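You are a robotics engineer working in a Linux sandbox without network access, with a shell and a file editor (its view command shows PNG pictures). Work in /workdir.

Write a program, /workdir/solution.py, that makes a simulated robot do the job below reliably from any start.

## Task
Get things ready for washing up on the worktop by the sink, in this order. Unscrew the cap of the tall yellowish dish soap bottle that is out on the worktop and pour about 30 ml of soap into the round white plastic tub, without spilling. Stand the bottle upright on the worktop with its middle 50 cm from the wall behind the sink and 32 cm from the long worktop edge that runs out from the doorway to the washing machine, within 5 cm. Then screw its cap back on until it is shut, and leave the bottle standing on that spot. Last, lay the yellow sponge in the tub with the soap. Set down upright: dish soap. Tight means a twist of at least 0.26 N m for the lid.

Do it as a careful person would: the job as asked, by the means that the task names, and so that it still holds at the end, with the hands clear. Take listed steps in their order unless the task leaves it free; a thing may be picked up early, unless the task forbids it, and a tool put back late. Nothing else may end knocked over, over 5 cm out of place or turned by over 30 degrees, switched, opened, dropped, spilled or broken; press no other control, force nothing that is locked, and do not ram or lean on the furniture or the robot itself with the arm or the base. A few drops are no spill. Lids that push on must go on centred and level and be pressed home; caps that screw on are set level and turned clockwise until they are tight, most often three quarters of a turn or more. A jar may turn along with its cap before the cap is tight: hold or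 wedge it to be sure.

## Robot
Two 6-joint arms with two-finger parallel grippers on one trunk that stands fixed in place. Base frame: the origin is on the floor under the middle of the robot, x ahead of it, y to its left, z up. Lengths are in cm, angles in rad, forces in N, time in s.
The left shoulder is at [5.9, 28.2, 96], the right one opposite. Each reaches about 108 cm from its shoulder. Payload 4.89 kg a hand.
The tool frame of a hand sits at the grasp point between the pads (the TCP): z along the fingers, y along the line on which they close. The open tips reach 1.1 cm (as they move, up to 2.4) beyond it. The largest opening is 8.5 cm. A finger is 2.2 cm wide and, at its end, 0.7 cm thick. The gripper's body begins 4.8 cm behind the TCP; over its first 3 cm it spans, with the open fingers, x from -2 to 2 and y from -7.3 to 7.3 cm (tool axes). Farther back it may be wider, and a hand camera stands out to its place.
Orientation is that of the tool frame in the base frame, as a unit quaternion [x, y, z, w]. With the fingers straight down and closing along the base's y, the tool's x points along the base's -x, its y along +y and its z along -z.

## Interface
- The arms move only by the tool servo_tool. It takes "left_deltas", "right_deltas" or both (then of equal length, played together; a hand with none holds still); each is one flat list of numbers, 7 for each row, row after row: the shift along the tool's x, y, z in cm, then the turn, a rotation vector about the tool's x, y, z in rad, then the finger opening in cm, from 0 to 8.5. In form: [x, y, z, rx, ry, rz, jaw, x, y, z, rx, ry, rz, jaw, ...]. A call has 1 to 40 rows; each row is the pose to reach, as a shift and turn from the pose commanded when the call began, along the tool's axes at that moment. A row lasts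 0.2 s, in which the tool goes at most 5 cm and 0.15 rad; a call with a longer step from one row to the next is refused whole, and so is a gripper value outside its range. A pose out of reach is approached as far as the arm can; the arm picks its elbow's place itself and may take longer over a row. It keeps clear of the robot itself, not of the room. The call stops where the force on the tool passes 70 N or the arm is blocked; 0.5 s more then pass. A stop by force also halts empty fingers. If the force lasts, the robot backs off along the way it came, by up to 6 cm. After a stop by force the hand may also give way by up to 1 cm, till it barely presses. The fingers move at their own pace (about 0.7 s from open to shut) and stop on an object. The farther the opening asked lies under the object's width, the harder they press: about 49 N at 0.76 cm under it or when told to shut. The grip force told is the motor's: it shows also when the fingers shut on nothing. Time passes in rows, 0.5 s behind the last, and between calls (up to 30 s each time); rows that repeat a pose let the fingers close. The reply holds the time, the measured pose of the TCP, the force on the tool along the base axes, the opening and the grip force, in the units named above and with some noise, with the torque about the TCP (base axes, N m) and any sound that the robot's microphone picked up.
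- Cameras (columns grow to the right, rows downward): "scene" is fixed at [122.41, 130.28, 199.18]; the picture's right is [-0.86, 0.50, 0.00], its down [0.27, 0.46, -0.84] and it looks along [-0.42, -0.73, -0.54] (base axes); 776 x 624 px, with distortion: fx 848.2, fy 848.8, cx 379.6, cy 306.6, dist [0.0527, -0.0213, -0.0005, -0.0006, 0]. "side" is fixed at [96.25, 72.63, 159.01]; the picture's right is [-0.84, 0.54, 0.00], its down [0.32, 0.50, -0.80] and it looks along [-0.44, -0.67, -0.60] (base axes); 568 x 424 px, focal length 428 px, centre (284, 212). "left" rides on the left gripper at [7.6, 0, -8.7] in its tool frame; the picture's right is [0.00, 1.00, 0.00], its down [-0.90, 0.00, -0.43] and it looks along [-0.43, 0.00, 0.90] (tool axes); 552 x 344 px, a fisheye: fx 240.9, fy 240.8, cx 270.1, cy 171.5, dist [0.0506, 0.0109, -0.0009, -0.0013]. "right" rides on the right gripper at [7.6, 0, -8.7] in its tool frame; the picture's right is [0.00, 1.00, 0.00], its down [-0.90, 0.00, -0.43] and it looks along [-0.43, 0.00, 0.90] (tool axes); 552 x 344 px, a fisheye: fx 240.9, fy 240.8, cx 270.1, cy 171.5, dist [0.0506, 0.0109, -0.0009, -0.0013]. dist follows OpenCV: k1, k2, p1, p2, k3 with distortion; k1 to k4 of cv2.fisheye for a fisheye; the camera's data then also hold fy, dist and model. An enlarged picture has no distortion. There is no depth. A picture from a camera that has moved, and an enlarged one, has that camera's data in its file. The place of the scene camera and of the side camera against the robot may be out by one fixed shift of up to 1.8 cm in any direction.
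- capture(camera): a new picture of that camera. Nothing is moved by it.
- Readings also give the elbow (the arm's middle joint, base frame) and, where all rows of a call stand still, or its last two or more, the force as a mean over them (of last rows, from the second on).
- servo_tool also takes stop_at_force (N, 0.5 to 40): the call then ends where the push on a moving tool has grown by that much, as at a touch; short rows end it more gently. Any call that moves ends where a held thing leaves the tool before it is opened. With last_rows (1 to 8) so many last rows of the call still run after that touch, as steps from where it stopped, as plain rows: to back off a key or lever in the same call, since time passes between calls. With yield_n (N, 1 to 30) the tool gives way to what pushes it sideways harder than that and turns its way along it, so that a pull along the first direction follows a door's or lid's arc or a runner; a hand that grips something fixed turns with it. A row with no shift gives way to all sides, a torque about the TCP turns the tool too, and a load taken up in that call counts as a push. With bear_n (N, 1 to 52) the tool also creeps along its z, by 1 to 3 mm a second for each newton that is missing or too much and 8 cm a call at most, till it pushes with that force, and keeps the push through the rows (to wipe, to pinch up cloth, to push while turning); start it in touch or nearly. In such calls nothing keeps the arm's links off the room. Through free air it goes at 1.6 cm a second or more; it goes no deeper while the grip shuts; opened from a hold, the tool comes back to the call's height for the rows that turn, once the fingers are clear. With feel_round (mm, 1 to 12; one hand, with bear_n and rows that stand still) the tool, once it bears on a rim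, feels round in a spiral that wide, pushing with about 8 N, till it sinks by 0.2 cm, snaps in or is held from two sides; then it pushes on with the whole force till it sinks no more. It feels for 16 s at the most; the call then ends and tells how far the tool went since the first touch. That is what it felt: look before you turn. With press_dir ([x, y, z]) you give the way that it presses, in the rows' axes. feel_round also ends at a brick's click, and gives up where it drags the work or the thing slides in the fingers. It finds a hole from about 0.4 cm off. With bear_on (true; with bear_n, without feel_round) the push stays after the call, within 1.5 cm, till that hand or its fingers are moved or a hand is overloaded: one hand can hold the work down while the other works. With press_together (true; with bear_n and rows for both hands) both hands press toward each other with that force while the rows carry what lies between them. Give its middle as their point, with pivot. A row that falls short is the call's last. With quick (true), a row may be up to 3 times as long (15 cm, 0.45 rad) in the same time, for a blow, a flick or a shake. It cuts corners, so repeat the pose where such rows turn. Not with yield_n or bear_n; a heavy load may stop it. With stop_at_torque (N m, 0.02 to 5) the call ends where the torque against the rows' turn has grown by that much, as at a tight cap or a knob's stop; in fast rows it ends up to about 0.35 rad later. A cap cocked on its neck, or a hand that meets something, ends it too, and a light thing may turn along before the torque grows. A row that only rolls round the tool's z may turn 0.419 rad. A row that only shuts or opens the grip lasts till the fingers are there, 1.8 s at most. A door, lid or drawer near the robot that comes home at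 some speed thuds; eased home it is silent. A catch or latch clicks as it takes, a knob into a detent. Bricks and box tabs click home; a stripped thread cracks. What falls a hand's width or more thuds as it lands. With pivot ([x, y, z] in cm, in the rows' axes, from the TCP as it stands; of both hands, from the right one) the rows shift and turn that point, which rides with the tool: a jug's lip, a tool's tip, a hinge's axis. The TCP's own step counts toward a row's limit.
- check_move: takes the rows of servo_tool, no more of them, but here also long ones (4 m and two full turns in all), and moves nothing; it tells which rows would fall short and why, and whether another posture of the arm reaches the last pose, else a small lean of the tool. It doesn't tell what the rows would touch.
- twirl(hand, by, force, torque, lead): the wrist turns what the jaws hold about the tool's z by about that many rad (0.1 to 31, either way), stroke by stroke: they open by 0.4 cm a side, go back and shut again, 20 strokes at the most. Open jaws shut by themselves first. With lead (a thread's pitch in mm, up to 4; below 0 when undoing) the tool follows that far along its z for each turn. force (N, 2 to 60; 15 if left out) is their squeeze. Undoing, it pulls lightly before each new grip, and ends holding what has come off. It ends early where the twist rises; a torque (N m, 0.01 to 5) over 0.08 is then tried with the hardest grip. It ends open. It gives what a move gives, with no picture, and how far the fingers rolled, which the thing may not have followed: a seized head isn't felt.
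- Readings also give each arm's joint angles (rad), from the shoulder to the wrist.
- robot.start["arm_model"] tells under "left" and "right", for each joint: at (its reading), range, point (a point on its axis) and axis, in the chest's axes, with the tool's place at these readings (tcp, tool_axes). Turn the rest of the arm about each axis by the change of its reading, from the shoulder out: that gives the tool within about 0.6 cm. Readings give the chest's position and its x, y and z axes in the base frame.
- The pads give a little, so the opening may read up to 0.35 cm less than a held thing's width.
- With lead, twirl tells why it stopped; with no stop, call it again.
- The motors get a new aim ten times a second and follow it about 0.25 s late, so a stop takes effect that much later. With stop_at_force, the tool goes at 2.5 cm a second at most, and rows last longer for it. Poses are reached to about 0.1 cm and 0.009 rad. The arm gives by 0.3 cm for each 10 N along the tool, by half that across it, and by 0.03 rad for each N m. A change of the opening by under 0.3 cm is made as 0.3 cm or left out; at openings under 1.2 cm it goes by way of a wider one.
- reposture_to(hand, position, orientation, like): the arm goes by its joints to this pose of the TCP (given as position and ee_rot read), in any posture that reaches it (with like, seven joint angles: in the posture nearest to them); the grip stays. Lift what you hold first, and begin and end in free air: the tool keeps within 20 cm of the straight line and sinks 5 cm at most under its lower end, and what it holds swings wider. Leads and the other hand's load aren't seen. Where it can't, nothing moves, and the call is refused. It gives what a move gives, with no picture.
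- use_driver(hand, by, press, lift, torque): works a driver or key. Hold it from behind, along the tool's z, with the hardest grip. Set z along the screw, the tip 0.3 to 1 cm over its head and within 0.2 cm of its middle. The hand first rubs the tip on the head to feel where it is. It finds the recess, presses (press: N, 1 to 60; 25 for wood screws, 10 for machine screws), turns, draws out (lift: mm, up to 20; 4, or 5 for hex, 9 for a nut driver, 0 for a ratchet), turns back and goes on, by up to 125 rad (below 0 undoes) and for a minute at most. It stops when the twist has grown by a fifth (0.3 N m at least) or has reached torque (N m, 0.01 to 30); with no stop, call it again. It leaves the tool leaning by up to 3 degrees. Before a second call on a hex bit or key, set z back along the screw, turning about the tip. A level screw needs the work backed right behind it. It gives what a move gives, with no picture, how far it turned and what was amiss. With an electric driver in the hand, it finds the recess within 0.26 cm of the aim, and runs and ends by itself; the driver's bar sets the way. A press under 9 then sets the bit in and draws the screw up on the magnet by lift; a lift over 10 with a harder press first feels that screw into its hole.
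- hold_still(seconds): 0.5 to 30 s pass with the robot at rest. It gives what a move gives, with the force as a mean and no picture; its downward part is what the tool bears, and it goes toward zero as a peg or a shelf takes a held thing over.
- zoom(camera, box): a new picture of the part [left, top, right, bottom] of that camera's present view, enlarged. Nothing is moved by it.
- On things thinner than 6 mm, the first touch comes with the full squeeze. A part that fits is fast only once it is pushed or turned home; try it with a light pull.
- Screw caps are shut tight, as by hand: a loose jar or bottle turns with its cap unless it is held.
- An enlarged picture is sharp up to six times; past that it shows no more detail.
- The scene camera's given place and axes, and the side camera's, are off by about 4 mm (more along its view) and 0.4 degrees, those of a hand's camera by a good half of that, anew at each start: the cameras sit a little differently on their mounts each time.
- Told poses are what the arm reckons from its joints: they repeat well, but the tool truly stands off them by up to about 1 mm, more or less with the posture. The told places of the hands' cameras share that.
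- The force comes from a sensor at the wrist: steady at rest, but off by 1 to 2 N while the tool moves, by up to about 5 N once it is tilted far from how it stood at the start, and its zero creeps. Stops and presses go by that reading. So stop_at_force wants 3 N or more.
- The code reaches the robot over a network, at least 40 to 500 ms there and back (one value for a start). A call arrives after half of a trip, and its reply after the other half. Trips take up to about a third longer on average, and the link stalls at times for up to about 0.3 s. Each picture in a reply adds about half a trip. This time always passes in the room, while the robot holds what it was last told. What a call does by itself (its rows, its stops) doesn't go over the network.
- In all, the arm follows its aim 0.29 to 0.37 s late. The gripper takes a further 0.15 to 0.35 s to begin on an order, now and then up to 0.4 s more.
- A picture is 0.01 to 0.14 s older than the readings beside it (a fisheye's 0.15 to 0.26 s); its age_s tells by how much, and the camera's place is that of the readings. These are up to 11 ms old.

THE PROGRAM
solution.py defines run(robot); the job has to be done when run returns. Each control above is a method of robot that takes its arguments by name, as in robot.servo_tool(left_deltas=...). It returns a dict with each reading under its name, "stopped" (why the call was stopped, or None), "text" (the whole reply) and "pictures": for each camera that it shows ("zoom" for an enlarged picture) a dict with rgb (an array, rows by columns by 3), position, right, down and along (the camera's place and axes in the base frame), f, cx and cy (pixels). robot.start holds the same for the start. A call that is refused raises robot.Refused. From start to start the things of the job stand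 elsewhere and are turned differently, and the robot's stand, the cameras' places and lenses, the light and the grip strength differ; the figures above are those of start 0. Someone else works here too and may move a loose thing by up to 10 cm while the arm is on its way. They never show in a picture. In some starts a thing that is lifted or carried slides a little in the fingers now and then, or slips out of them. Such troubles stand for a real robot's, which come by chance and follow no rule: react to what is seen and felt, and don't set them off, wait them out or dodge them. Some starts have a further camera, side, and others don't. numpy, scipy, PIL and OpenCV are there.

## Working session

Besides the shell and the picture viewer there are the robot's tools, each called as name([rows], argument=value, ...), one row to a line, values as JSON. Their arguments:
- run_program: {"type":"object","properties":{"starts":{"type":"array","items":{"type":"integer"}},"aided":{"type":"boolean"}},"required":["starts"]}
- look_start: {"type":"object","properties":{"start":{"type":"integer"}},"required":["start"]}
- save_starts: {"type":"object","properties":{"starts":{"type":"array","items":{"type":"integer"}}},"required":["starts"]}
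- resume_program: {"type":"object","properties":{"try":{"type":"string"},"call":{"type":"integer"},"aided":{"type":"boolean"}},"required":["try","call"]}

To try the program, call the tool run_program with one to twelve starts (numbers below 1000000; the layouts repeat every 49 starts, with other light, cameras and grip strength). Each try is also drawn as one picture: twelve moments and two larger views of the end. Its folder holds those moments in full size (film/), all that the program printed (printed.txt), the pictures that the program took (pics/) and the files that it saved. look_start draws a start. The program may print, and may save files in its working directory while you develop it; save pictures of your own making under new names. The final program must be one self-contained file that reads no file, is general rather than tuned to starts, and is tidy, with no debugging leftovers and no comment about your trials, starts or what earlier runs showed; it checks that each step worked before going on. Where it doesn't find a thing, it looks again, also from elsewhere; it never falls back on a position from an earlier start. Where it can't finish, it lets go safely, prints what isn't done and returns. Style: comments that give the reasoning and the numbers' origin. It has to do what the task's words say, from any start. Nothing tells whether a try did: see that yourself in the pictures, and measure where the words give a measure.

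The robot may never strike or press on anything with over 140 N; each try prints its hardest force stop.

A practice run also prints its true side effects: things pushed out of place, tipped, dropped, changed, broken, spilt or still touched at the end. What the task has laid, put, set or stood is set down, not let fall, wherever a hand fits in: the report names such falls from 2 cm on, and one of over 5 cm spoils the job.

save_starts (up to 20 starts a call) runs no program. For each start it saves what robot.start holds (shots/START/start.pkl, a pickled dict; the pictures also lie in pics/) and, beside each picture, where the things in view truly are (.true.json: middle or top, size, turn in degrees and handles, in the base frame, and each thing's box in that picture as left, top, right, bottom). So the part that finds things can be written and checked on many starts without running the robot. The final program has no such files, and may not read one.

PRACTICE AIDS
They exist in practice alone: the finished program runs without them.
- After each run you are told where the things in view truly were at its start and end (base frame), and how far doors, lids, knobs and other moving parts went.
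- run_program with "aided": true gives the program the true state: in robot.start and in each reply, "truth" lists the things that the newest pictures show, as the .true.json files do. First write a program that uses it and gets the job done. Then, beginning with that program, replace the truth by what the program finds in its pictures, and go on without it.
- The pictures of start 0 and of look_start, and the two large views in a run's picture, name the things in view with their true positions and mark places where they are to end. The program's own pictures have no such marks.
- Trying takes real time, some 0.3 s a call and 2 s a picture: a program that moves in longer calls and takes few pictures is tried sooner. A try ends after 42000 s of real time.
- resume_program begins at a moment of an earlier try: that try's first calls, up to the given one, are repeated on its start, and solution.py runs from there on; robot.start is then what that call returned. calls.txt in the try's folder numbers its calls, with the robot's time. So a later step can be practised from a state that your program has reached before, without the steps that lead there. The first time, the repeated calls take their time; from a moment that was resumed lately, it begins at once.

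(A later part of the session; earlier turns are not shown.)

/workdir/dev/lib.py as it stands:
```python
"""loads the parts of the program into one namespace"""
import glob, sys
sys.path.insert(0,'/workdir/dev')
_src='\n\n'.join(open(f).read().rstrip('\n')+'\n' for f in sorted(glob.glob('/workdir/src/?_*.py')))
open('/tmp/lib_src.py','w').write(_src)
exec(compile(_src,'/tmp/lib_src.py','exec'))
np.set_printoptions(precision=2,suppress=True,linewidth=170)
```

run_program(starts=[40,41,42,43,44,45,46,47,48,1005,2020,3071])

```text
start 40: the program ran to its end; ended at 418 s after 174 calls; force stops 0; side effects: none; picture: runs/045_start40/film.png
truly, at the start (base frame, cm): dish soap middle [57.0, 33.9, 101.0], turned 129.0 degrees; food tub middle [68.5, -11.3, 93.5], turned -123.0 degrees; sink side worktop top [79.0, -4.0, 90.0], turned 180.0 degrees; sponge middle [70.0, -33.5, 93.0]; lid middle [57.0, 33.9, 111.5], turned 129.0 degrees
truly, at the end (base frame, cm): dish soap middle [84.7, 4.5, 101.0], turned 19.0 degrees; food tub middle [68.4, -11.2, 93.5], turned -123.0 degrees; sink side worktop top [79.0, -4.0, 90.0], turned 180.0 degrees; sponge middle [68.5, -11.2, 92.6]; cleaning cloth middle [68.6, -32.0, 90.7], its own corners [[78.4, -20.6, 90.4], [76.1, -26.3, 90.8], [66.7, -42.4, 90.2], [76.9, -41.4, 90.3]], 60% lying open
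truly, parts that move: coffee mill crank turns from 0 (shut) to 360 (open) degrees: -0 at the start, -0 to -0 on the way, -0 at the end; coffee mill drawer slides from 0 (shut) to 75 (open) mm: -0 at the start, -0 to -0 on the way, -0 at the end; bread grater crank turns from 0 (shut) to 360 (open) degrees: -0 at the start, -0 to -0 on the way, -0 at the end; citrus press lever turns from 0 (shut) to 76 (open) degrees: -0 at the start, -0 to -0 on the way, -0 at the end; spray trigger turns from 0 (shut) to 20 (open) degrees: -0 at the start, -0 to -0 on the way, -0 at the end
Done, with 29 ml poured.

start 41: the program ran to its end; ended at 407 s after 178 calls; force stops 0; side effects: none; picture: runs/045_start41/film.png
truly, at the start (base frame, cm): dish soap middle [75.2, 33.5, 101.0], turned 75.0 degrees; food tub middle [61.9, 15.7, 93.5], turned 24.0 degrees; sink side worktop top [69.0, 1.0, 90.0], turned 180.0 degrees; sponge middle [60.0, -28.5, 93.0]
truly, at the end (base frame, cm): dish soap middle [75.0, 10.0, 101.0], turned 26.0 degrees; food tub middle [61.9, 15.8, 93.5], turned 25.0 degrees; sink side worktop top [69.0, 1.0, 90.0], turned 180.0 degrees; sponge middle [61.9, 15.8, 92.7]; cleaning cloth middle [58.5, -26.9, 90.7], its own corners [[68.4, -15.6, 90.4], [66.0, -21.2, 90.8], [56.7, -37.4, 90.2], [66.9, -36.3, 90.3]], 60% lying open; full kitchen roll middle [74.2, -30.5, 100.7], turned 180.0 degrees; lid middle [75.0, 10.0, 111.6], turned 44.0 degrees
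truly, parts that move: coffee mill crank turns from 0 (shut) to 360 (open) degrees: -0 at the start, -0 to -0 on the way, -0 at the end; citrus press lever turns from 0 (shut) to 76 (open) degrees: -0 at the start, -0 to -0 on the way, -0 at the end; coffee mill drawer slides from 0 (shut) to 75 (open) mm: -0 at the start, -0 to -0 on the way, -0 at the end; bread grater crank turns from 0 (shut) to 360 (open) degrees: -0 at the start, -0 to -0 on the way, -0 at the end; spray trigger turns from 0 (shut) to 20 (open) degrees: -0 at the start, -0 to -0 on the way, -0 at the end
Done, with 31 ml poured.

start 42: the program ran to its end; ended at 392 s after 159 calls; force stops 0; side effects: none; picture: runs/045_start42/film.png
truly, at the start (base frame, cm): dish soap middle [67.2, 29.9, 101.0], turned -80.0 degrees; food tub middle [85.4, -10.7, 93.5], turned 15.0 degrees; sink side worktop top [69.0, 1.0, 90.0], turned 180.0 degrees; sponge middle [60.0, -28.5, 93.0]; lid middle [67.2, 29.9, 111.5], turned -80.0 degrees; cleaning cloth middle [58.5, -26.9, 90.7], its own corners [[68.4, -15.7, 90.4], [66.1, -21.3, 90.8], [56.7, -37.4, 90.2], [66.9, -36.3, 90.3]], 60% lying open
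truly, at the end (base frame, cm): dish soap middle [75.0, 10.4, 101.0], turned -149.0 degrees; food tub middle [85.1, -10.4, 93.5], turned 16.0 degrees; sink side worktop top [69.0, 1.0, 90.0], turned 180.0 degrees; sponge middle [85.1, -10.4, 95.1]; cleaning cloth middle [58.6, -27.0, 90.7], its own corners [[68.5, -15.6, 90.4], [66.2, -21.4, 90.8], [56.7, -37.4, 90.2], [66.9, -36.4, 90.3]], 60% lying open; full kitchen roll middle [74.2, -30.5, 100.7], turned 180.0 degrees; lid middle [75.0, 10.4, 111.6], turned -133.0 degrees
truly, parts that move: coffee mill crank turns from 0 (shut) to 360 (open) degrees: -0 at the start, -0 to -0 on the way, -0 at the end; citrus press lever turns from 0 (shut) to 76 (open) degrees: -0 at the start, -0 to -0 on the way, -0 at the end; coffee mill drawer slides from 0 (shut) to 75 (open) mm: -0 at the start, -0 to -0 on the way, -0 at the end; bread grater crank turns from 0 (shut) to 360 (open) degrees: -0 at the start, -0 to -0 on the way, -0 at the end; spray trigger turns from 0 (shut) to 20 (open) degrees: -0 at the start, -0 to -0 on the way, -0 at the end
Stopped, since there is no room to reach into the tub. Not done: lay the sponge in the tub, check the bottle's spot.

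start 43: the program ran to its end; ended at 433 s after 160 calls; force stops 0; side effects: none; picture: runs/045_start43/film.png
truly, at the start (base frame, cm): dish soap middle [58.8, 33.8, 101.0], turned -98.0 degrees; food tub middle [64.4, -17.4, 93.5], turned 110.0 degrees; sink side worktop top [64.0, -9.0, 90.0], turned 180.0 degrees; sponge middle [55.0, -38.5, 93.0]; lid middle [58.8, 33.8, 111.5], turned -98.0 degrees
truly, at the end (base frame, cm): dish soap middle [69.9, 0.2, 101.0], turned -157.0 degrees; food tub middle [64.4, -16.9, 93.5], turned 109.0 degrees; sink side worktop top [64.0, -9.0, 90.0], turned 180.0 degrees; sponge middle [64.4, -16.9, 92.6]; lid middle [69.9, 0.2, 111.6], turned -100.0 degrees; cleaning cloth middle [53.5, -36.9, 90.7], its own corners [[63.4, -25.6, 90.4], [61.0, -31.2, 90.8], [51.7, -47.4, 90.2], [61.9, -46.3, 90.3]], 60% lying open; full kitchen roll middle [69.2, -40.5, 100.7], turned 180.0 degrees
truly, parts that move: coffee mill crank turns from 0 (shut) to 360 (open) degrees: -0 at the start, -0 to -0 on the way, -0 at the end; coffee mill drawer slides from 0 (shut) to 75 (open) mm: -0 at the start, -0 to -0 on the way, -0 at the end; citrus press lever turns from 0 (shut) to 76 (open) degrees: -0 at the start, -0 to -0 on the way, -0 at the end; bread grater crank turns from 0 (shut) to 360 (open) degrees: -0 at the start, -0 to -0 on the way, -0 at the end; spray trigger turns from 0 (shut) to 20 (open) degrees: -0 at the start, -0 to -0 on the way, -0 at the end
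Done, with 32 ml poured.

start 44: the program ran to its end; ended at 435 s after 174 calls; force stops 0; side effects: none; picture: runs/045_start44/film.png
truly, at the start (base frame, cm): dish soap middle [73.5, 37.1, 101.0], turned 91.0 degrees; food tub middle [84.3, -8.0, 93.5], turned 81.0 degrees; sink side worktop top [74.0, 1.0, 90.0], turned 180.0 degrees; sponge middle [65.0, -28.5, 93.0]; lid middle [73.5, 37.1, 111.5], turned 91.0 degrees
truly, at the end (base frame, cm): dish soap middle [79.7, 10.1, 101.0], turned 18.0 degrees; food tub middle [83.8, -7.8, 93.5], turned 82.0 degrees; sink side worktop top [74.0, 1.0, 90.0], turned 180.0 degrees; sponge middle [83.8, -7.7, 93.7]; cleaning cloth middle [63.5, -27.0, 90.7], its own corners [[73.4, -15.6, 90.4], [71.0, -21.3, 90.8], [61.7, -37.4, 90.2], [71.9, -36.3, 90.3]], 60% lying open
truly, parts that move: coffee mill crank turns from 0 (shut) to 360 (open) degrees: -0 at the start, -0 to -0 on the way, -0 at the end; citrus press lever turns from 0 (shut) to 76 (open) degrees: -0 at the start, -0 to -0 on the way, -0 at the end; coffee mill drawer slides from 0 (shut) to 75 (open) mm: -0 at the start, -0 to -0 on the way, -0 at the end; bread grater crank turns from 0 (shut) to 360 (open) degrees: -0 at the start, -0 to -0 on the way, -0 at the end; spray trigger turns from 0 (shut) to 20 (open) degrees: -0 at the start, -0 to -0 on the way, -0 at the end
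Done, with 31 ml poured.

start 45: the program ran to its end; ended at 452 s after 176 calls; force stops 0; side effects: none; picture: runs/045_start45/film.png
truly, at the start (base frame, cm): dish soap middle [79.1, 35.9, 101.0], turned 137.0 degrees; food tub middle [90.7, -6.4, 93.5], turned -71.0 degrees; sink side worktop top [74.0, 1.0, 90.0], turned 180.0 degrees; sponge middle [65.0, -28.5, 93.0]; lid middle [79.1, 35.9, 111.5], turned 137.0 degrees
truly, at the end (base frame, cm): dish soap middle [80.5, 10.0, 101.0], turned -158.0 degrees; food tub middle [89.5, -6.6, 93.5], turned -71.0 degrees; sink side worktop top [74.0, 1.0, 90.0], turned 180.0 degrees; sponge middle [89.5, -6.6, 93.5]; cleaning cloth middle [63.2, -27.1, 90.7], its own corners [[73.4, -15.9, 90.4], [70.9, -21.6, 90.8], [61.3, -37.4, 90.2], [71.5, -36.6, 90.3]], 61% lying open
truly, parts that move: coffee mill crank turns from 0 (shut) to 360 (open) degrees: -0 at the start, -0 to -0 on the way, -0 at the end; citrus press lever turns from 0 (shut) to 76 (open) degrees: -0 at the start, -0 to -0 on the way, -0 at the end; coffee mill drawer slides from 0 (shut) to 75 (open) mm: -0 at the start, -0 to -0 on the way, -0 at the end; bread grater crank turns from 0 (shut) to 360 (open) degrees: -0 at the start, -0 to -0 on the way, -0 at the end; spray trigger turns from 0 (shut) to 20 (open) degrees: -0 at the start, -0 to -0 on the way, -0 at the end
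Done, with 31 ml poured.

start 46: the program ran to its end; ended at 443 s after 174 calls; force stops 0; side effects: none; picture: runs/045_start46/film.png
truly, at the start (base frame, cm): dish soap middle [61.9, 33.5, 101.0], turned 95.0 degrees; food tub middle [61.1, 11.3, 93.5], turned 85.0 degrees; sink side worktop top [74.0, 6.0, 90.0], turned 180.0 degrees; sponge middle [65.0, -23.5, 93.0]; lid middle [61.9, 33.5, 111.5], turned 95.0 degrees
truly, at the end (base frame, cm): dish soap middle [79.7, 15.3, 101.0], turned 20.0 degrees; food tub middle [61.1, 11.7, 93.5], turned 86.0 degrees; sink side worktop top [74.0, 6.0, 90.0], turned 180.0 degrees; sponge middle [61.1, 11.7, 92.6]; cleaning cloth middle [63.5, -21.9, 90.7], its own corners [[73.4, -10.6, 90.4], [71.1, -16.2, 90.8], [61.7, -32.4, 90.2], [71.9, -31.3, 90.3]], 60% lying open
truly, parts that move: coffee mill crank turns from 0 (shut) to 360 (open) degrees: -0 at the start, -0 to -0 on the way, -0 at the end; citrus press lever turns from 0 (shut) to 76 (open) degrees: -0 at the start, -0 to -0 on the way, -0 at the end; coffee mill drawer slides from 0 (shut) to 75 (open) mm: -0 at the start, -0 to -0 on the way, -0 at the end; bread grater crank turns from 0 (shut) to 360 (open) degrees: -0 at the start, -0 to -0 on the way, -0 at the end; spray trigger turns from 0 (shut) to 20 (open) degrees: -0 at the start, -0 to -0 on the way, -0 at the end
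Done, with 31 ml poured.

start 47: the program ran to its end; ended at 428 s after 174 calls; force stops 0; side effects: none; picture: runs/045_start47/film.png
truly, at the start (base frame, cm): dish soap middle [63.3, 45.4, 101.0], turned 123.0 degrees; food tub middle [56.9, 9.1, 93.5], turned 118.0 degrees; sink side worktop top [74.0, 1.0, 90.0], turned -180.0 degrees; sponge middle [65.0, -28.5, 93.0]; lid middle [63.3, 45.4, 111.5], turned 123.0 degrees
truly, at the end (base frame, cm): dish soap middle [79.7, 10.0, 101.0], turned 20.0 degrees; food tub middle [56.9, 9.1, 93.5], turned 119.0 degrees; sink side worktop top [74.0, 1.0, 90.0], turned -180.0 degrees; sponge middle [56.9, 9.1, 92.6]; cleaning cloth middle [63.6, -26.9, 90.7], its own corners [[73.5, -15.5, 90.4], [71.2, -21.2, 90.8], [61.8, -37.3, 90.2], [72.1, -36.3, 90.3]], 60% lying open
truly, parts that move: coffee mill crank turns from 0 (shut) to 360 (open) degrees: -0 at the start, -0 to -0 on the way, -0 at the end; coffee mill drawer slides from 0 (shut) to 75 (open) mm: -0 at the start, -0 to -0 on the way, -0 at the end; citrus press lever turns from 0 (shut) to 76 (open) degrees: -0 at the start, -0 to -0 on the way, -0 at the end; bread grater crank turns from 0 (shut) to 360 (open) degrees: -0 at the start, -0 to -0 on the way, -0 at the end; spray trigger turns from 0 (shut) to 20 (open) degrees: -0 at the start, -0 to -0 on the way, -0 at the end
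Done, with 30 ml poured.

start 48: the program ran to its end; ended at 393 s after 169 calls; force stops 0; side effects: none; picture: runs/045_start48/film.png
truly, at the start (base frame, cm): dish soap middle [58.0, 20.0, 101.0], turned -163.0 degrees; food tub middle [90.6, -9.1, 93.5], turned 72.0 degrees; sink side worktop top [79.0, -4.0, 90.0], turned -180.0 degrees; sponge middle [70.0, -33.5, 93.0]; lid middle [58.0, 20.0, 111.5], turned -163.0 degrees
truly, at the end (base frame, cm): dish soap middle [85.0, 5.2, 101.0], turned -163.0 degrees; food tub middle [90.3, -9.1, 93.5], turned 71.0 degrees; sink side worktop top [79.0, -4.0, 90.0], turned -180.0 degrees; sponge middle [90.3, -9.1, 93.4]; cleaning cloth middle [68.5, -31.9, 90.7], its own corners [[78.4, -20.6, 90.4], [76.0, -26.2, 90.8], [66.7, -42.3, 90.2], [76.9, -41.3, 90.3]], 60% lying open
truly, parts that move: coffee mill drawer slides from 0 (shut) to 75 (open) mm: -0 at the start, -0 to -0 on the way, -0 at the end; coffee mill crank turns from 0 (shut) to 360 (open) degrees: -0 at the start, -0 to -0 on the way, -0 at the end; spray trigger turns from 0 (shut) to 20 (open) degrees: -0 at the start, -0 to -0 on the way, -0 at the end; citrus press lever turns from 0 (shut) to 76 (open) degrees: -0 at the start, -0 to -0 on the way, -0 at the end
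Done, with 31 ml poured.

start 1005: the program ran to its end; ended at 416 s after 172 calls; force stops 0; side effects: none; picture: runs/045_start1005/film.png
truly, at the start (base frame, cm): dish soap middle [70.2, 40.8, 101.0], turned -100.0 degrees; food tub middle [87.7, -3.7, 93.5], turned 110.0 degrees; sink side worktop top [79.0, 1.0, 90.0], turned 180.0 degrees; sponge middle [70.0, -28.5, 93.0]; lid middle [70.2, 40.8, 111.5], turned -100.0 degrees
truly, at the end (base frame, cm): dish soap middle [84.8, 10.0, 101.0], turned -158.0 degrees; food tub middle [87.1, -3.6, 93.5], turned 111.0 degrees; sink side worktop top [79.0, 1.0, 90.0], turned 180.0 degrees; sponge middle [87.1, -3.6, 92.9]; cleaning cloth middle [68.5, -26.9, 90.7], its own corners [[78.4, -15.6, 90.4], [76.0, -21.2, 90.8], [66.7, -37.4, 90.2], [76.9, -36.3, 90.3]], 60% lying open
truly, parts that move: coffee mill crank turns from 0 (shut) to 360 (open) degrees: -0 at the start, -0 to -0 on the way, -0 at the end; coffee mill drawer slides from 0 (shut) to 75 (open) mm: -0 at the start, -0 to -0 on the way, -0 at the end; citrus press lever turns from 0 (shut) to 76 (open) degrees: -0 at the start, -0 to -0 on the way, -0 at the end; bread grater crank turns from 0 (shut) to 360 (open) degrees: -0 at the start, -0 to -0 on the way, -0 at the end; spray trigger turns from 0 (shut) to 20 (open) degrees: -0 at the start, -0 to -0 on the way, -0 at the end
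Done, with 30 ml poured.

start 2020: the program ran to its end; ended at 423 s after 176 calls; force stops 0; side effects: none; picture: runs/045_start2020/film.png
truly, at the start (base frame, cm): dish soap middle [76.6, 35.1, 101.0], turned 59.0 degrees; food tub middle [94.1, 9.9, 93.5], turned -41.0 degrees; sink side worktop top [74.0, 6.0, 90.0], turned 180.0 degrees; sponge middle [65.0, -23.5, 93.0]; lid middle [76.6, 35.1, 111.5], turned 59.0 degrees; cleaning cloth middle [63.5, -21.9, 90.7], its own corners [[73.4, -10.7, 90.4], [71.1, -16.3, 90.8], [61.7, -32.4, 90.2], [71.9, -31.3, 90.3]], 60% lying open
truly, at the end (base frame, cm): dish soap middle [80.5, 14.9, 101.0], turned 22.0 degrees; food tub middle [93.9, 10.4, 93.5], turned -41.0 degrees; sink side worktop top [74.0, 6.0, 90.0], turned 180.0 degrees; sponge middle [93.9, 10.4, 93.4]; cleaning cloth middle [63.6, -22.0, 90.7], its own corners [[73.4, -10.6, 90.4], [71.1, -16.4, 90.8], [61.7, -32.4, 90.2], [71.9, -31.4, 90.3]], 60% lying open
truly, parts that move: coffee mill crank turns from 0 (shut) to 360 (open) degrees: -0 at the start, -0 to -0 on the way, -0 at the end; citrus press lever turns from 0 (shut) to 76 (open) degrees: -0 at the start, -0 to -0 on the way, -0 at the end; coffee mill drawer slides from 0 (shut) to 75 (open) mm: -0 at the start, -0 to -0 on the way, -0 at the end; bread grater crank turns from 0 (shut) to 360 (open) degrees: -0 at the start, -0 to -0 on the way, -0 at the end; spray trigger turns from 0 (shut) to 20 (open) degrees: -0 at the start, -0 to -0 on the way, -0 at the end
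Done, with 31 ml poured.

start 3071: the program ran to its end; ended at 431 s after 175 calls; force stops 0; side effects: none; picture: runs/045_start3071/film.png
truly, at the start (base frame, cm): dish soap middle [60.3, 52.7, 101.0], turned 30.0 degrees; food tub middle [63.2, -6.5, 93.5], turned -51.0 degrees; sink side worktop top [74.0, 1.0, 90.0], turned 180.0 degrees; sponge middle [65.0, -28.5, 93.0]; lid middle [60.3, 52.7, 111.5], turned 30.0 degrees
truly, at the end (base frame, cm): dish soap middle [80.3, 10.1, 101.0], turned 32.0 degrees; food tub middle [63.1, -6.0, 93.5], turned -51.0 degrees; sink side worktop top [74.0, 1.0, 90.0], turned 180.0 degrees; sponge middle [63.1, -5.9, 92.6]; cleaning cloth middle [63.6, -26.9, 90.7], its own corners [[73.4, -15.5, 90.4], [71.1, -21.2, 90.8], [61.7, -37.4, 90.2], [72.0, -36.3, 90.3]], 60% lying open
truly, parts that move: coffee mill crank turns from 0 (shut) to 360 (open) degrees: -0 at the start, -0 to -0 on the way, -0 at the end; coffee mill drawer slides from 0 (shut) to 75 (open) mm: -0 at the start, -0 to -0 on the way, -0 at the end; bread grater crank turns from 0 (shut) to 360 (open) degrees: -0 at the start, -0 to -0 on the way, -0 at the end; citrus press lever turns from 0 (shut) to 76 (open) degrees: -0 at the start, -0 to -0 on the way, -0 at the end; spray trigger turns from 0 (shut) to 20 (open) degrees: -0 at the start, -0 to -0 on the way, -0 at the end
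Done, with 30 ml poured.
```

```bash
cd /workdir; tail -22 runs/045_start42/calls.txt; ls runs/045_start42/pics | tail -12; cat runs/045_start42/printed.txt
```

```text
138 335.9 s capture
139 336.7 s zoom
140 338.2 s zoom
141 345.4 s servo_tool
142 345.6 s zoom
143 347.9 s servo_tool
144 351.4 s servo_tool
145 353.6 s servo_tool
146 355.2 s servo_tool
147 362.5 s servo_tool
148 362.6 s zoom
149 363.2 s capture
150 365.0 s servo_tool
151 371.0 s servo_tool
152 372.8 s servo_tool
153 374.2 s servo_tool
154 375.8 s servo_tool
155 378.2 s servo_tool
156 380.2 s servo_tool
157 382.7 s servo_tool
158 384.3 s servo_tool
159 391.9 s servo_tool
172_left.json
172_left.png
173_zoom.json
173_zoom.png
174_zoom.json
174_zoom.png
176_zoom.json
176_zoom.png
183_zoom.json
183_zoom.png
184_left.json
184_left.png
Stopped, since there is no room to reach into the tub. Not done: lay the sponge in the tub, check the bottle's spot.
```

View /workdir/runs/045_start42/film.png

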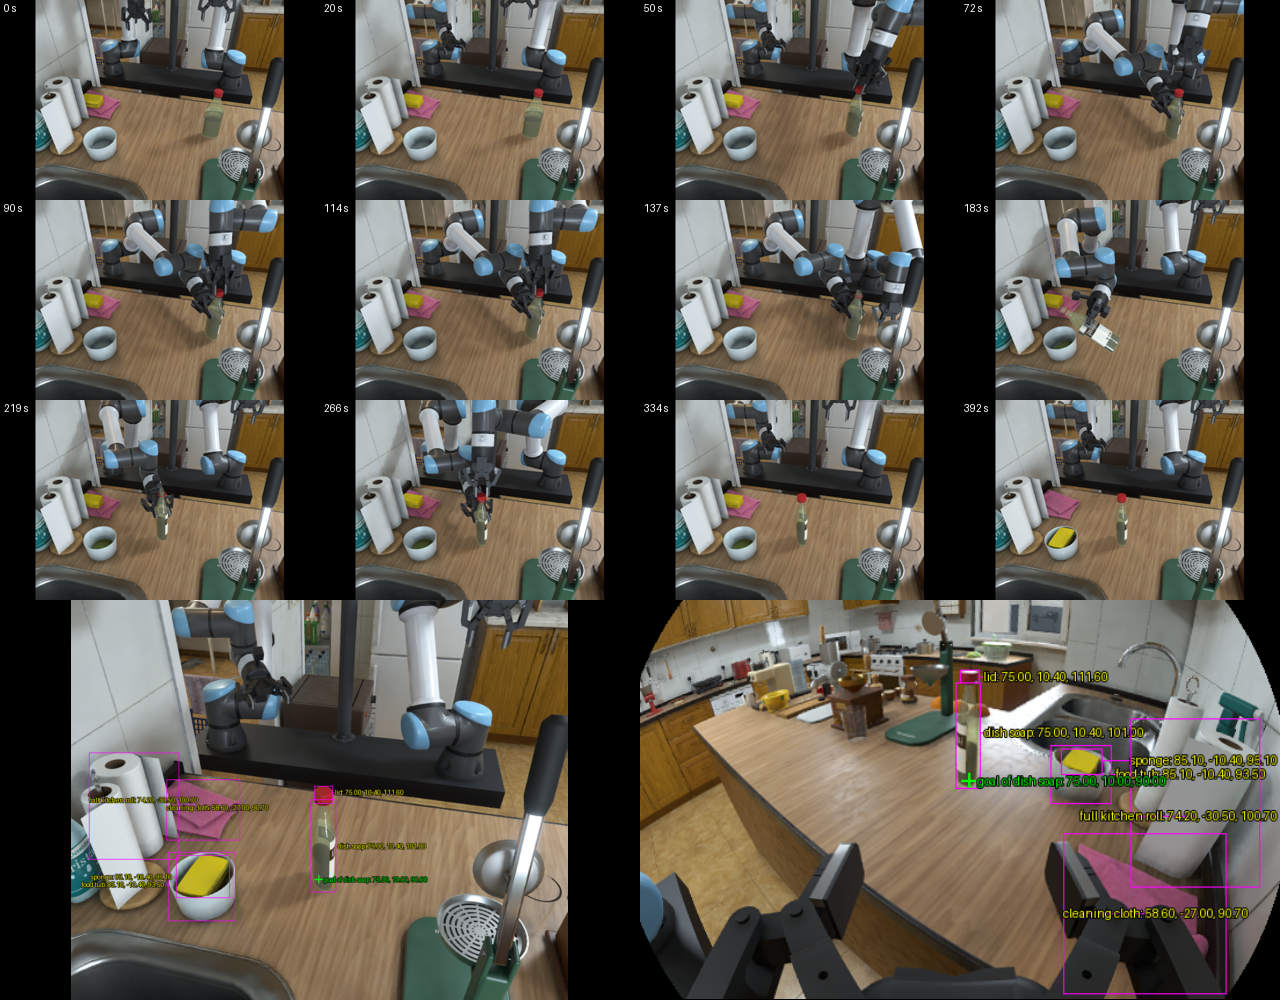

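save_starts(starts=[40,41,42,43,44,45,46,47,48])

```text
shots/40: start.pkl, pics/000_scene.true.json, pics/000_right.true.json, pics/000_left.true.json, pics/000_side.true.json
shots/41: start.pkl, pics/000_scene.true.json, pics/000_right.true.json, pics/000_left.true.json, pics/000_side.true.json
shots/42: start.pkl, pics/000_scene.true.json, pics/000_right.true.json, pics/000_left.true.json, pics/000_side.true.json
shots/43: start.pkl, pics/000_scene.true.json, pics/000_right.true.json, pics/000_left.true.json, pics/000_side.true.json
shots/44: start.pkl, pics/000_scene.true.json, pics/000_right.true.json, pics/000_left.true.json, pics/000_side.true.json
shots/45: start.pkl, pics/000_scene.true.json, pics/000_right.true.json, pics/000_left.true.json, pics/000_side.true.json
shots/46: start.pkl, pics/000_scene.true.json, pics/000_right.true.json, pics/000_left.true.json, pics/000_side.true.json
shots/47: start.pkl, pics/000_scene.true.json, pics/000_right.true.json, pics/000_left.true.json, pics/000_side.true.json
shots/48: start.pkl, pics/000_scene.true.json, pics/000_right.true.json, pics/000_left.true.json, pics/000_side.true.json
```

```bash
cd /workdir; md5sum solution.py dev/bak/solution_045.py; wc -l src/*.py; cat src/j_sponge.py
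```

```text
e2640f299985acdf2791af6369d6d148  solution.py
e2640f299985acdf2791af6369d6d148  dev/bak/solution_045.py
  175 src/a_geometry.py
   76 src/b_room.py
   42 src/c_view.py
  359 src/d_find.py
  182 src/e_hands.py
  307 src/f_job.py
  109 src/g_cap.py
  208 src/h_pour.py
  112 src/i_shut.py
  137 src/j_sponge.py
   55 src/k_end.py
 1762 total
    # ------------------------------------------------------------ the sponge

    def sponge_room(self, hand, name, azimuth, lean):
        """The least gap for the hand that takes the sponge, or that lets go of it in the tub."""
        place = self.room.things[name]
        grip = sponge_grip(place if name == "sponge" else at(place, RELEASE_Z), azimuth, lean)
        poses = [grip, backed(grip, 6), shifted(grip, 6 * UP)]
        if name == "tub":       # also high up for a look, and over its far side for pressing
            away = heading(bearing(BASE[hand.name], place))
            poses += [shifted(grip, 9 * UP), shifted(grip, 5 * UP + 3 * away)]
        return hand.clearance(poses, [name], load=(), jaw=OPEN if name == "sponge" else SPONGE_OPEN)

    def tub_options(self, hand, leans, azimuth):
        """Options of (azimuth, lean) for the hand in the tub; leaning and turning cost."""
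        around = bearing(BASE[hand.name], self.room.things["tub"]) + rad(np.arange(-90, 91, 5))
        return [(self.sponge_room(hand, "tub", other, lean),
                 2 * lean + 0.3 * abs(wrap(other - azimuth)), (other, lean))
                for lean in leans for other in around]

    def plan_sponge(self, hand):
        """The azimuth and the lean for taking the sponge by its long sides."""
        options = []
        for azimuth in self.room.turns["sponge"] + rad([0, 180]):
            for lean in SPONGE_LEANS:
                taking = self.sponge_room(hand, "sponge", azimuth, lean)
                if taking > 0:
                    options += [(min(taking, gap), cost, (azimuth, lean))
                                for gap, cost, _ in self.tub_options(hand, [lean], azimuth)]
        return best_of(options, "move the sponge")

    def hand_for_sponge(self):
        """The left hand, which is the farther from the door frame, unless it can't reach."""
        try:
            self.plan_sponge(self.left)
        except Trouble:
            self.left.rest()
            if self.right.flipped:
                self.right.change_wrist(flipped=False)
            return self.right
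        self.right.rest()
        return self.left

    def pick_sponge(self, hand):
        """Takes the sponge; returns the hand's azimuth and lean."""
        things = self.room.things
        hand.jaw = OPEN
        for _ in range(TRIES):
            self.hover("sponge", hand, lambda middle: sponge_grip(middle, *self.plan_sponge(hand)))
            middle, (azimuth, lean) = things["sponge"], self.plan_sponge(hand)
            grip = sponge_grip(middle, azimuth, lean)
            hand.travel(backed(grip, 6))
            if not hand.move(grip, step=1.0, stop_at_force=6):
                hand.grip(SPONGE_JAW)
                if hand.reading("grip_force") < 1.5:        # on its edge, it is that much narrower
                    hand.grip(SPONGE_JAW - SPONGE[1] + SPONGE[2])
                if hand.reading("grip_force") > 1.5:
                    del things["sponge"]
                    hand.holds = "sponge"
                    hand.load = as_load(hand.pose, [(middle + along * heading(azimuth), 2.7)
                                                    for along in (0, -2.5, 2.5)])
                    hand.shift(2.5 * UP, step=1.0)
                    return azimuth, lean
                hand.grip(OPEN)
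            hand.move(backed(hand.aim, 6))
        raise Trouble("the sponge could not be picked up")

    def hover_over_tub(self, hand, plan):
        """Brings the hand straight over the tub, where its camera sees past fingers and sponge."""
        def grip(tub):
            return backed(sponge_grip(at(tub, RELEASE_Z + 9), *plan()), -6)

        self.hover("tub", hand, grip)

    def put_sponge(self, hand, taken, lean):
        """Lowers the sponge into the tub, level and centred, for it only just fits."""
        def plan():
            return best_of(self.tub_options(hand, [lean], taken), "lay the sponge in the tub")

        self.hover_over_tub(hand, plan)
        (tcp, tool), tub = hand.pose, self.room.things["tub"]
        azimuth, middle = bearing(tool[:, 0], [0, 0]), tcp + tool @ hand.load[0][:3]
        middle, sag = find_held_sponge(hand.look(), middle, azimuth) or (middle, 0)
        level = turn(heading(azimuth - np.pi / 2), np.clip(sag, -0.2, 0.2))
        over = shifted(turned(hand.aim, middle, level), at(tub, TUB_RIM_Z + 2.5) - middle)
        hand.move(over, step=1.5)
        self.room.turns["sponge"] = azimuth
        hand.lower(hand.aim[0][2] - sponge_grip(at(tub, RELEASE_Z), azimuth, lean)[0][2], force=8)
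        # The rim leaves the fingers little room, and a finger that brushes the sponge rolls it.
        hand.release(SPONGE_OPEN)
        hand.shift(0.7 * UP, step=0.4)
        hand.grip(SPONGE_OPEN + 0.8)
        hand.shift(5 * UP, step=1.0)

    def settle_sponge(self, hand):
        """Presses the sponge down, whose corners catch on the tub's sloping wall; tells whether
        it then lies within the tub."""
        def plan():
            return best_of(self.tub_options(hand, SPONGE_LEANS, length), "reach into the tub")

        length = self.room.turns["sponge"]
        ends = [length, length + np.pi]
        hand.grip(PRESS_JAW)
        for _ in range(4):
            self.hover_over_tub(hand, plan)
            view, tub, (azimuth, lean) = hand.look(), self.room.things["tub"], plan()
            # Where the sponge seems to lie at the height of the rim: all within it, if it is down.
            seen = [view.on_level(patch, TUB_RIM_Z) - tub for patch in yellow_patches(view)]
            seen = [points for points in seen if np.linalg.norm(points.mean(axis=0)) < TUB_RIM]
            if not seen or len(seen[0]) < 300:
                return False
            outside = seen[0][np.linalg.norm(seen[0], axis=1) > TUB_RIM + 0.2]
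            if not ends and len(outside) < 20:
                return True
            for end in ends or [bearing([0, 0], outside.mean(axis=0))]:
                # Leaning fingers pass the rim 3 cm above their tips, and need 2.2 cm to it.
                spot, slant = 2.6 * heading(end), 3 * np.tan(lean) * heading(azimuth)
                spot = slant + (spot - slant) * min(1, 3.3 / np.linalg.norm(spot - slant))
                above = backed((tub + spot + 2.5 * UP, from_above(azimuth, lean)), 2.3)
                hand.move(above)
                hand.lower(6.0, force=8)
                hand.move(above, step=1.0)
            ends = []
        return False

    def lay_sponge(self):
        for _ in range(TRIES):
            self.search("sponge", "tub")
            hand = self.hand_for_sponge()
            try:
                self.put_sponge(hand, *self.pick_sponge(hand))
            except Slipped:             # it may have fallen into the tub or beside it
                hand.shift(3 * UP)
            settled = self.settle_sponge(hand)
            hand.rest()
            if settled:
                return
        raise Trouble("the sponge does not stay in the tub")
```

```bash
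cd /workdir; cat dev/mock.py; cat dev/mk.sh; cat dev/mc.py; ls dev; ls
```

```text
"""kinematic mock: runs the job's planning with true places, no pictures"""
import sys; sys.path.insert(0,'/workdir/dev')
import lib; from lib import *
import geo, traceback, time
def stack(): return [f.name for f in traceback.extract_stack() if 'lib_src' in f.filename and f.name not in('play','call','move','shift')]
class Mock:
    Refused=RuntimeError
    def __init__(s,i):
        s.start,s.th,s.o=geo.load(i);s.t=0
        s.P={h:(np.array(s.start[h+'_position']),Rotation.from_quat(s.start[h+'_ee_rot']).as_matrix()) for h in('left','right')}
        s.fl={'left':False,'right':False};s.w={'left':8.5,'right':8.5};s.gap=9;s.where=None;s.k=0;s.level=10.;s.notes=[]
    def rep(s,stopped=None):
        r={'stopped':stopped,'time':s.t}
        for h in s.P:
            j,ok,_=posture(h,[s.P[h]],s.fl[h])
            r.update({h+'_position':s.P[h][0],h+'_ee_rot':Rotation.from_matrix(s.P[h][1]).as_quat(),h+'_joint angles':np.insert(j[0],2,0),h+'_force':np.zeros(3),h+'_torque':np.zeros(3),h+'_grip_force':6,h+'_gripper_width':{2.04:3.15,3.24:4.22}.get(round(s.w[h],2),s.w[h])})
        return r
    def servo_tool(s,left_deltas=None,right_deltas=None,**k):
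        h='left' if left_deltas else 'right';rows=np.reshape(left_deltas or right_deltas,(-1,7));p,R=s.P[h]
        ps=[(p+R@r[:3],R@Rotation.from_rotvec(r[3:6]).as_matrix()) for r in rows]
        for a,b in zip([(p,R)]+ps,ps):
            assert np.linalg.norm(a[0]-b[0])<=5 and Rotation.from_matrix(a[1].T@b[1]).magnitude()<=.15,'step'
        st=stack();stop=None
        if 'lower' in st:
            fl={'set_down':GRIP_Z,'carry_by_cap':113.05,'seat_cap':113.3}.get(st[-2],ps[-1][0][2]+(.7 if 'put_cap_down' in st else -1))
            ps=[q for q in ps if q[0][2]>fl] or ps[:1];stop='touch'
        hand=getattr(s.job,h);b,ok=hand.balls(ps)
        assert ok.all(),'reach'
        g=Room(s.o,0).clearance(b)
        if g<s.gap and st[-2:]!=['put_cap_down','lower'] and not(g>-1.3 and ('take_cap' in st or 'cap' in st[-1] or 'put_cap_down' in st)): s.gap=g;s.where=st[:4]
        s.P[h]=ps[-1];s.w[h]=rows[-1,6];s.t+=.2*len(rows)+.8
        if 'stop_at_torque' in k:
            s.k+=1;stop='torque' if s.k>3 else None
        return s.rep(stop)
    def hold_still(s,seconds): s.t+=seconds;return s.rep()
    def reposture_to(s,hand,position,orientation,like):
        s.P[hand]=(np.array(position),Rotation.from_quat(orientation).as_matrix());s.fl[hand]=like[5]<0;return s.rep()
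def make(i,jit=0,seed=0):
    m=Mock(i);j=Job(m);m.job=j;rng=np.random.default_rng(seed*100+i)
    m.true={'bottle':at(m.th['dish soap']['centre'],CAP_Z),'tub':at(m.th['food tub']['centre'],97),'sponge':np.array(m.th['sponge']['centre'])}
    m.turns={'bottle':rad(m.th['dish soap']['yaw']),'sponge':rad(90),'tub':UP,'cap':UP};m.moved=''
    if jit:
        room=Room(m.o,0);m.turns['bottle']=rng.uniform(0,np.pi)
        for _ in range(1000):
            n=rng.choice(list(m.true));p=m.true[n]+heading(rng.uniform(0,7))*rng.uniform(3,jit);r={'bottle':3.7,'tub':6,'sponge':4.5}[n]
            if room.local(p)[0]>r and room.fixture_gaps(at(p,91)[None])[0]>r+.5 and all(apart(p,q)>13 for k,q in m.true.items() if k!=n): break
        m.true[n]=p;m.moved=n
    def note(name,view):
        j.room.things[name]=m.true[name].copy();j.room.turns[name]=m.turns[name];return True
    j.note=note;j.confirm=lambda n,h:note(n,None)
    lib.find_corner=lambda v:(m.o,0.)
    lib.find_round=lambda v,p,e:(e,np.eye(3))
    lib.find_soap=lambda *a:m.level
    class V:
        def on_level(s,p,z): return np.tile(j.room.things['tub'],(400,1))
    lib.yellow_patches=lambda v:[0]
    lib.find_held_sponge=lambda *a:None
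    for h in(j.left,j.right): h.look=lambda *a:V()
    def after(name,g):
        f=getattr(j,name)
        def w(*a):
            r=f(*a);g(r,*a);return r
        setattr(j,name,w)
    def cb(r,b,a,place): m.true['bottle']=at(place,CAP_Z);m.turns['bottle']+=a-b;m.carries+=1
    m.carries=0;after('carry_by_cap',cb)
    def dip(r,az,rows): m.level+=2*(rows+1.8)/20.7
    after('dip',dip)
    def sb(r,*a): m.true['bottle']=j.room.things['bottle']
    after('stand_bottle',sb)
    rel=j.left.release
    def release(jaw):
        if j.left.holds=='cap': m.true['cap']=at(backed(j.left.pose,-1.65)[0],90.8)
        rel(jaw)
    j.left.release=release
    return m,j
def whole(j):
    j.survey();j.unscrew();j.pour();j.stand_at_goal();j.shut();j.lay_sponge();j.finish()
if __name__=='__main__':
    a=list(map(int,sys.argv[1:]))
    for i in range(*a[:3]):
        m,j=make(i,*a[3:]);t=time.time()
        try:
            whole(j);e=''
        except Exception as x: e=repr(x)+str([f.name for f in traceback.extract_tb(x.__traceback__)][2:])
        print(i,m.moved,m.o[:2],'b',(m.true['bottle']-m.o)[:2],'t',(m.true['tub']-m.o)[:2],m.carries,round(m.gap,1),m.where,round(m.t),round(time.time()-t,1),e,flush=True)
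cd /workdir; export OMP_NUM_THREADS=1; python3 dev/mock.py 0 40 2 $@ > /tmp/m0.txt 2>&1 & python3 dev/mock.py 1 40 2 $@ > /tmp/m1.txt 2>&1; wait; sort -n /tmp/m0.txt /tmp/m1.txt
"""mock on random layouts with noisy perception: mc.py first last"""
import sys; sys.path.insert(0,'/workdir/dev')
from mock import *
from multiprocessing import Pool
L=[geo.load(i) for i in range(40)]
B=np.array([(np.array(th['dish soap']['centre'])-o)[:2] for s,th,o in L]);T=np.array([(np.array(th['food tub']['centre'])-o)[:2] for s,th,o in L]);del L
def one(seed):
    rng=np.random.default_rng(seed);m,j=make(int(rng.integers(40)));room=Room(m.o+[*rng.normal(0,.3,2),0],rng.normal(0,.004));true=Room(m.o,0)
    lib.find_corner=lambda v:(room.corner,room.angle)
    while True:
        b=true.place(*(B[rng.integers(40)]+rng.uniform(-3,3,2)),CAP_Z);t=true.place(*(T[rng.integers(40)]+rng.uniform(-3,3,2)),97)
        if true.local(b)[0]>4 and true.local(t)[0]>6 and true.fixture_gaps(at(b,91)[None])[0]>4.5 and true.fixture_gaps(at(t,92)[None])[0]>6 and apart(t,b)>14 and apart(t,true.goal)>13 and apart(t,BASE['right'])<104: break
    m.true['bottle'],m.true['tub']=b,t;m.turns['bottle']=rng.uniform(0,np.pi)
    def note(name,view):
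        j.room.things[name]=m.true[name]+[*rng.normal(0,.15,2),0]
        j.room.turns[name]=m.turns[name]+(rng.normal(0,.06) if name=='bottle' else 0);return True
    j.note=note;j.confirm=lambda n,h:note(n,None)
    carry=j.carry_by_cap
    def c(*a): carry(*a);m.true['bottle']=m.true['bottle']+[*rng.normal(0,.25,2),0];m.turns['bottle']+=rng.normal(0,.05)
    j.carry_by_cap=c;t0=time.time()
    try: whole(j);e=''
    except Exception as x: e=repr(x)+str([f.name for f in traceback.extract_tb(x.__traceback__)][2:])
    return seed,m.o[:2],(b-m.o)[:2].round(),(t-m.o)[:2].round(),m.carries,round(m.gap,1),m.where,round(time.time()-t0,1),e
if __name__=='__main__':
    seeds=range(*map(int,sys.argv[1:3])) if sys.argv[1]!='-' else list(map(int,sys.argv[2:]))
    R=Pool(2).map(one,seeds,1)
    print('carries',np.bincount([r[4] for r in R]),'fails',sum(bool(r[-1]) for r in R),'of',len(R),'time',np.mean([r[-2] for r in R]))
    for r in R:
        if r[-1] or r[4]>2 or r[5]<-.5: print(*r)
__pycache__
bak
edit.py
geo.py
h_all.py
h_log.py
h_pour.py
h_resume.py
h_rock.py
h_stale.py
h_survey.py
kin.py
lib.py
make.py
mc.py
mk.sh
mock.py
mont.py
overview.py
plan.py
rig.py
summ.py
t_bot2.py
t_bot3.py
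t_bot4.py
t_bot5.py
t_bot6.py
t_cap.py
t_cap2.py
t_depth.py
t_far.py
t_far2.py
t_far3.py
t_far4.py
t_find2.py
t_grow.py
t_held.py
t_held2.py
t_held3.py
t_hollow.py
t_inhand.py
t_lean.py
t_level.py
t_posture.py
t_prof.py
t_puddle.py
t_ring.py
t_ring2.py
t_ring3.py
t_round.py
t_seat.py
t_setdown.py
t_soap.py
t_soapview.py
t_spmap.py
t_sponge.py
t_station.py
t_tint.py
t_tub.py
t_tubscore.py
tubset.py
unused.py
views.py
x_bottle.py
x_dose.py
x_neck.py
x_press.py
x_recover.py
x_settle.py
x_tight.py
x_tumble.py
__pycache__
dev
log.txt
pics
runs
shots
solution.py
src
start0
```

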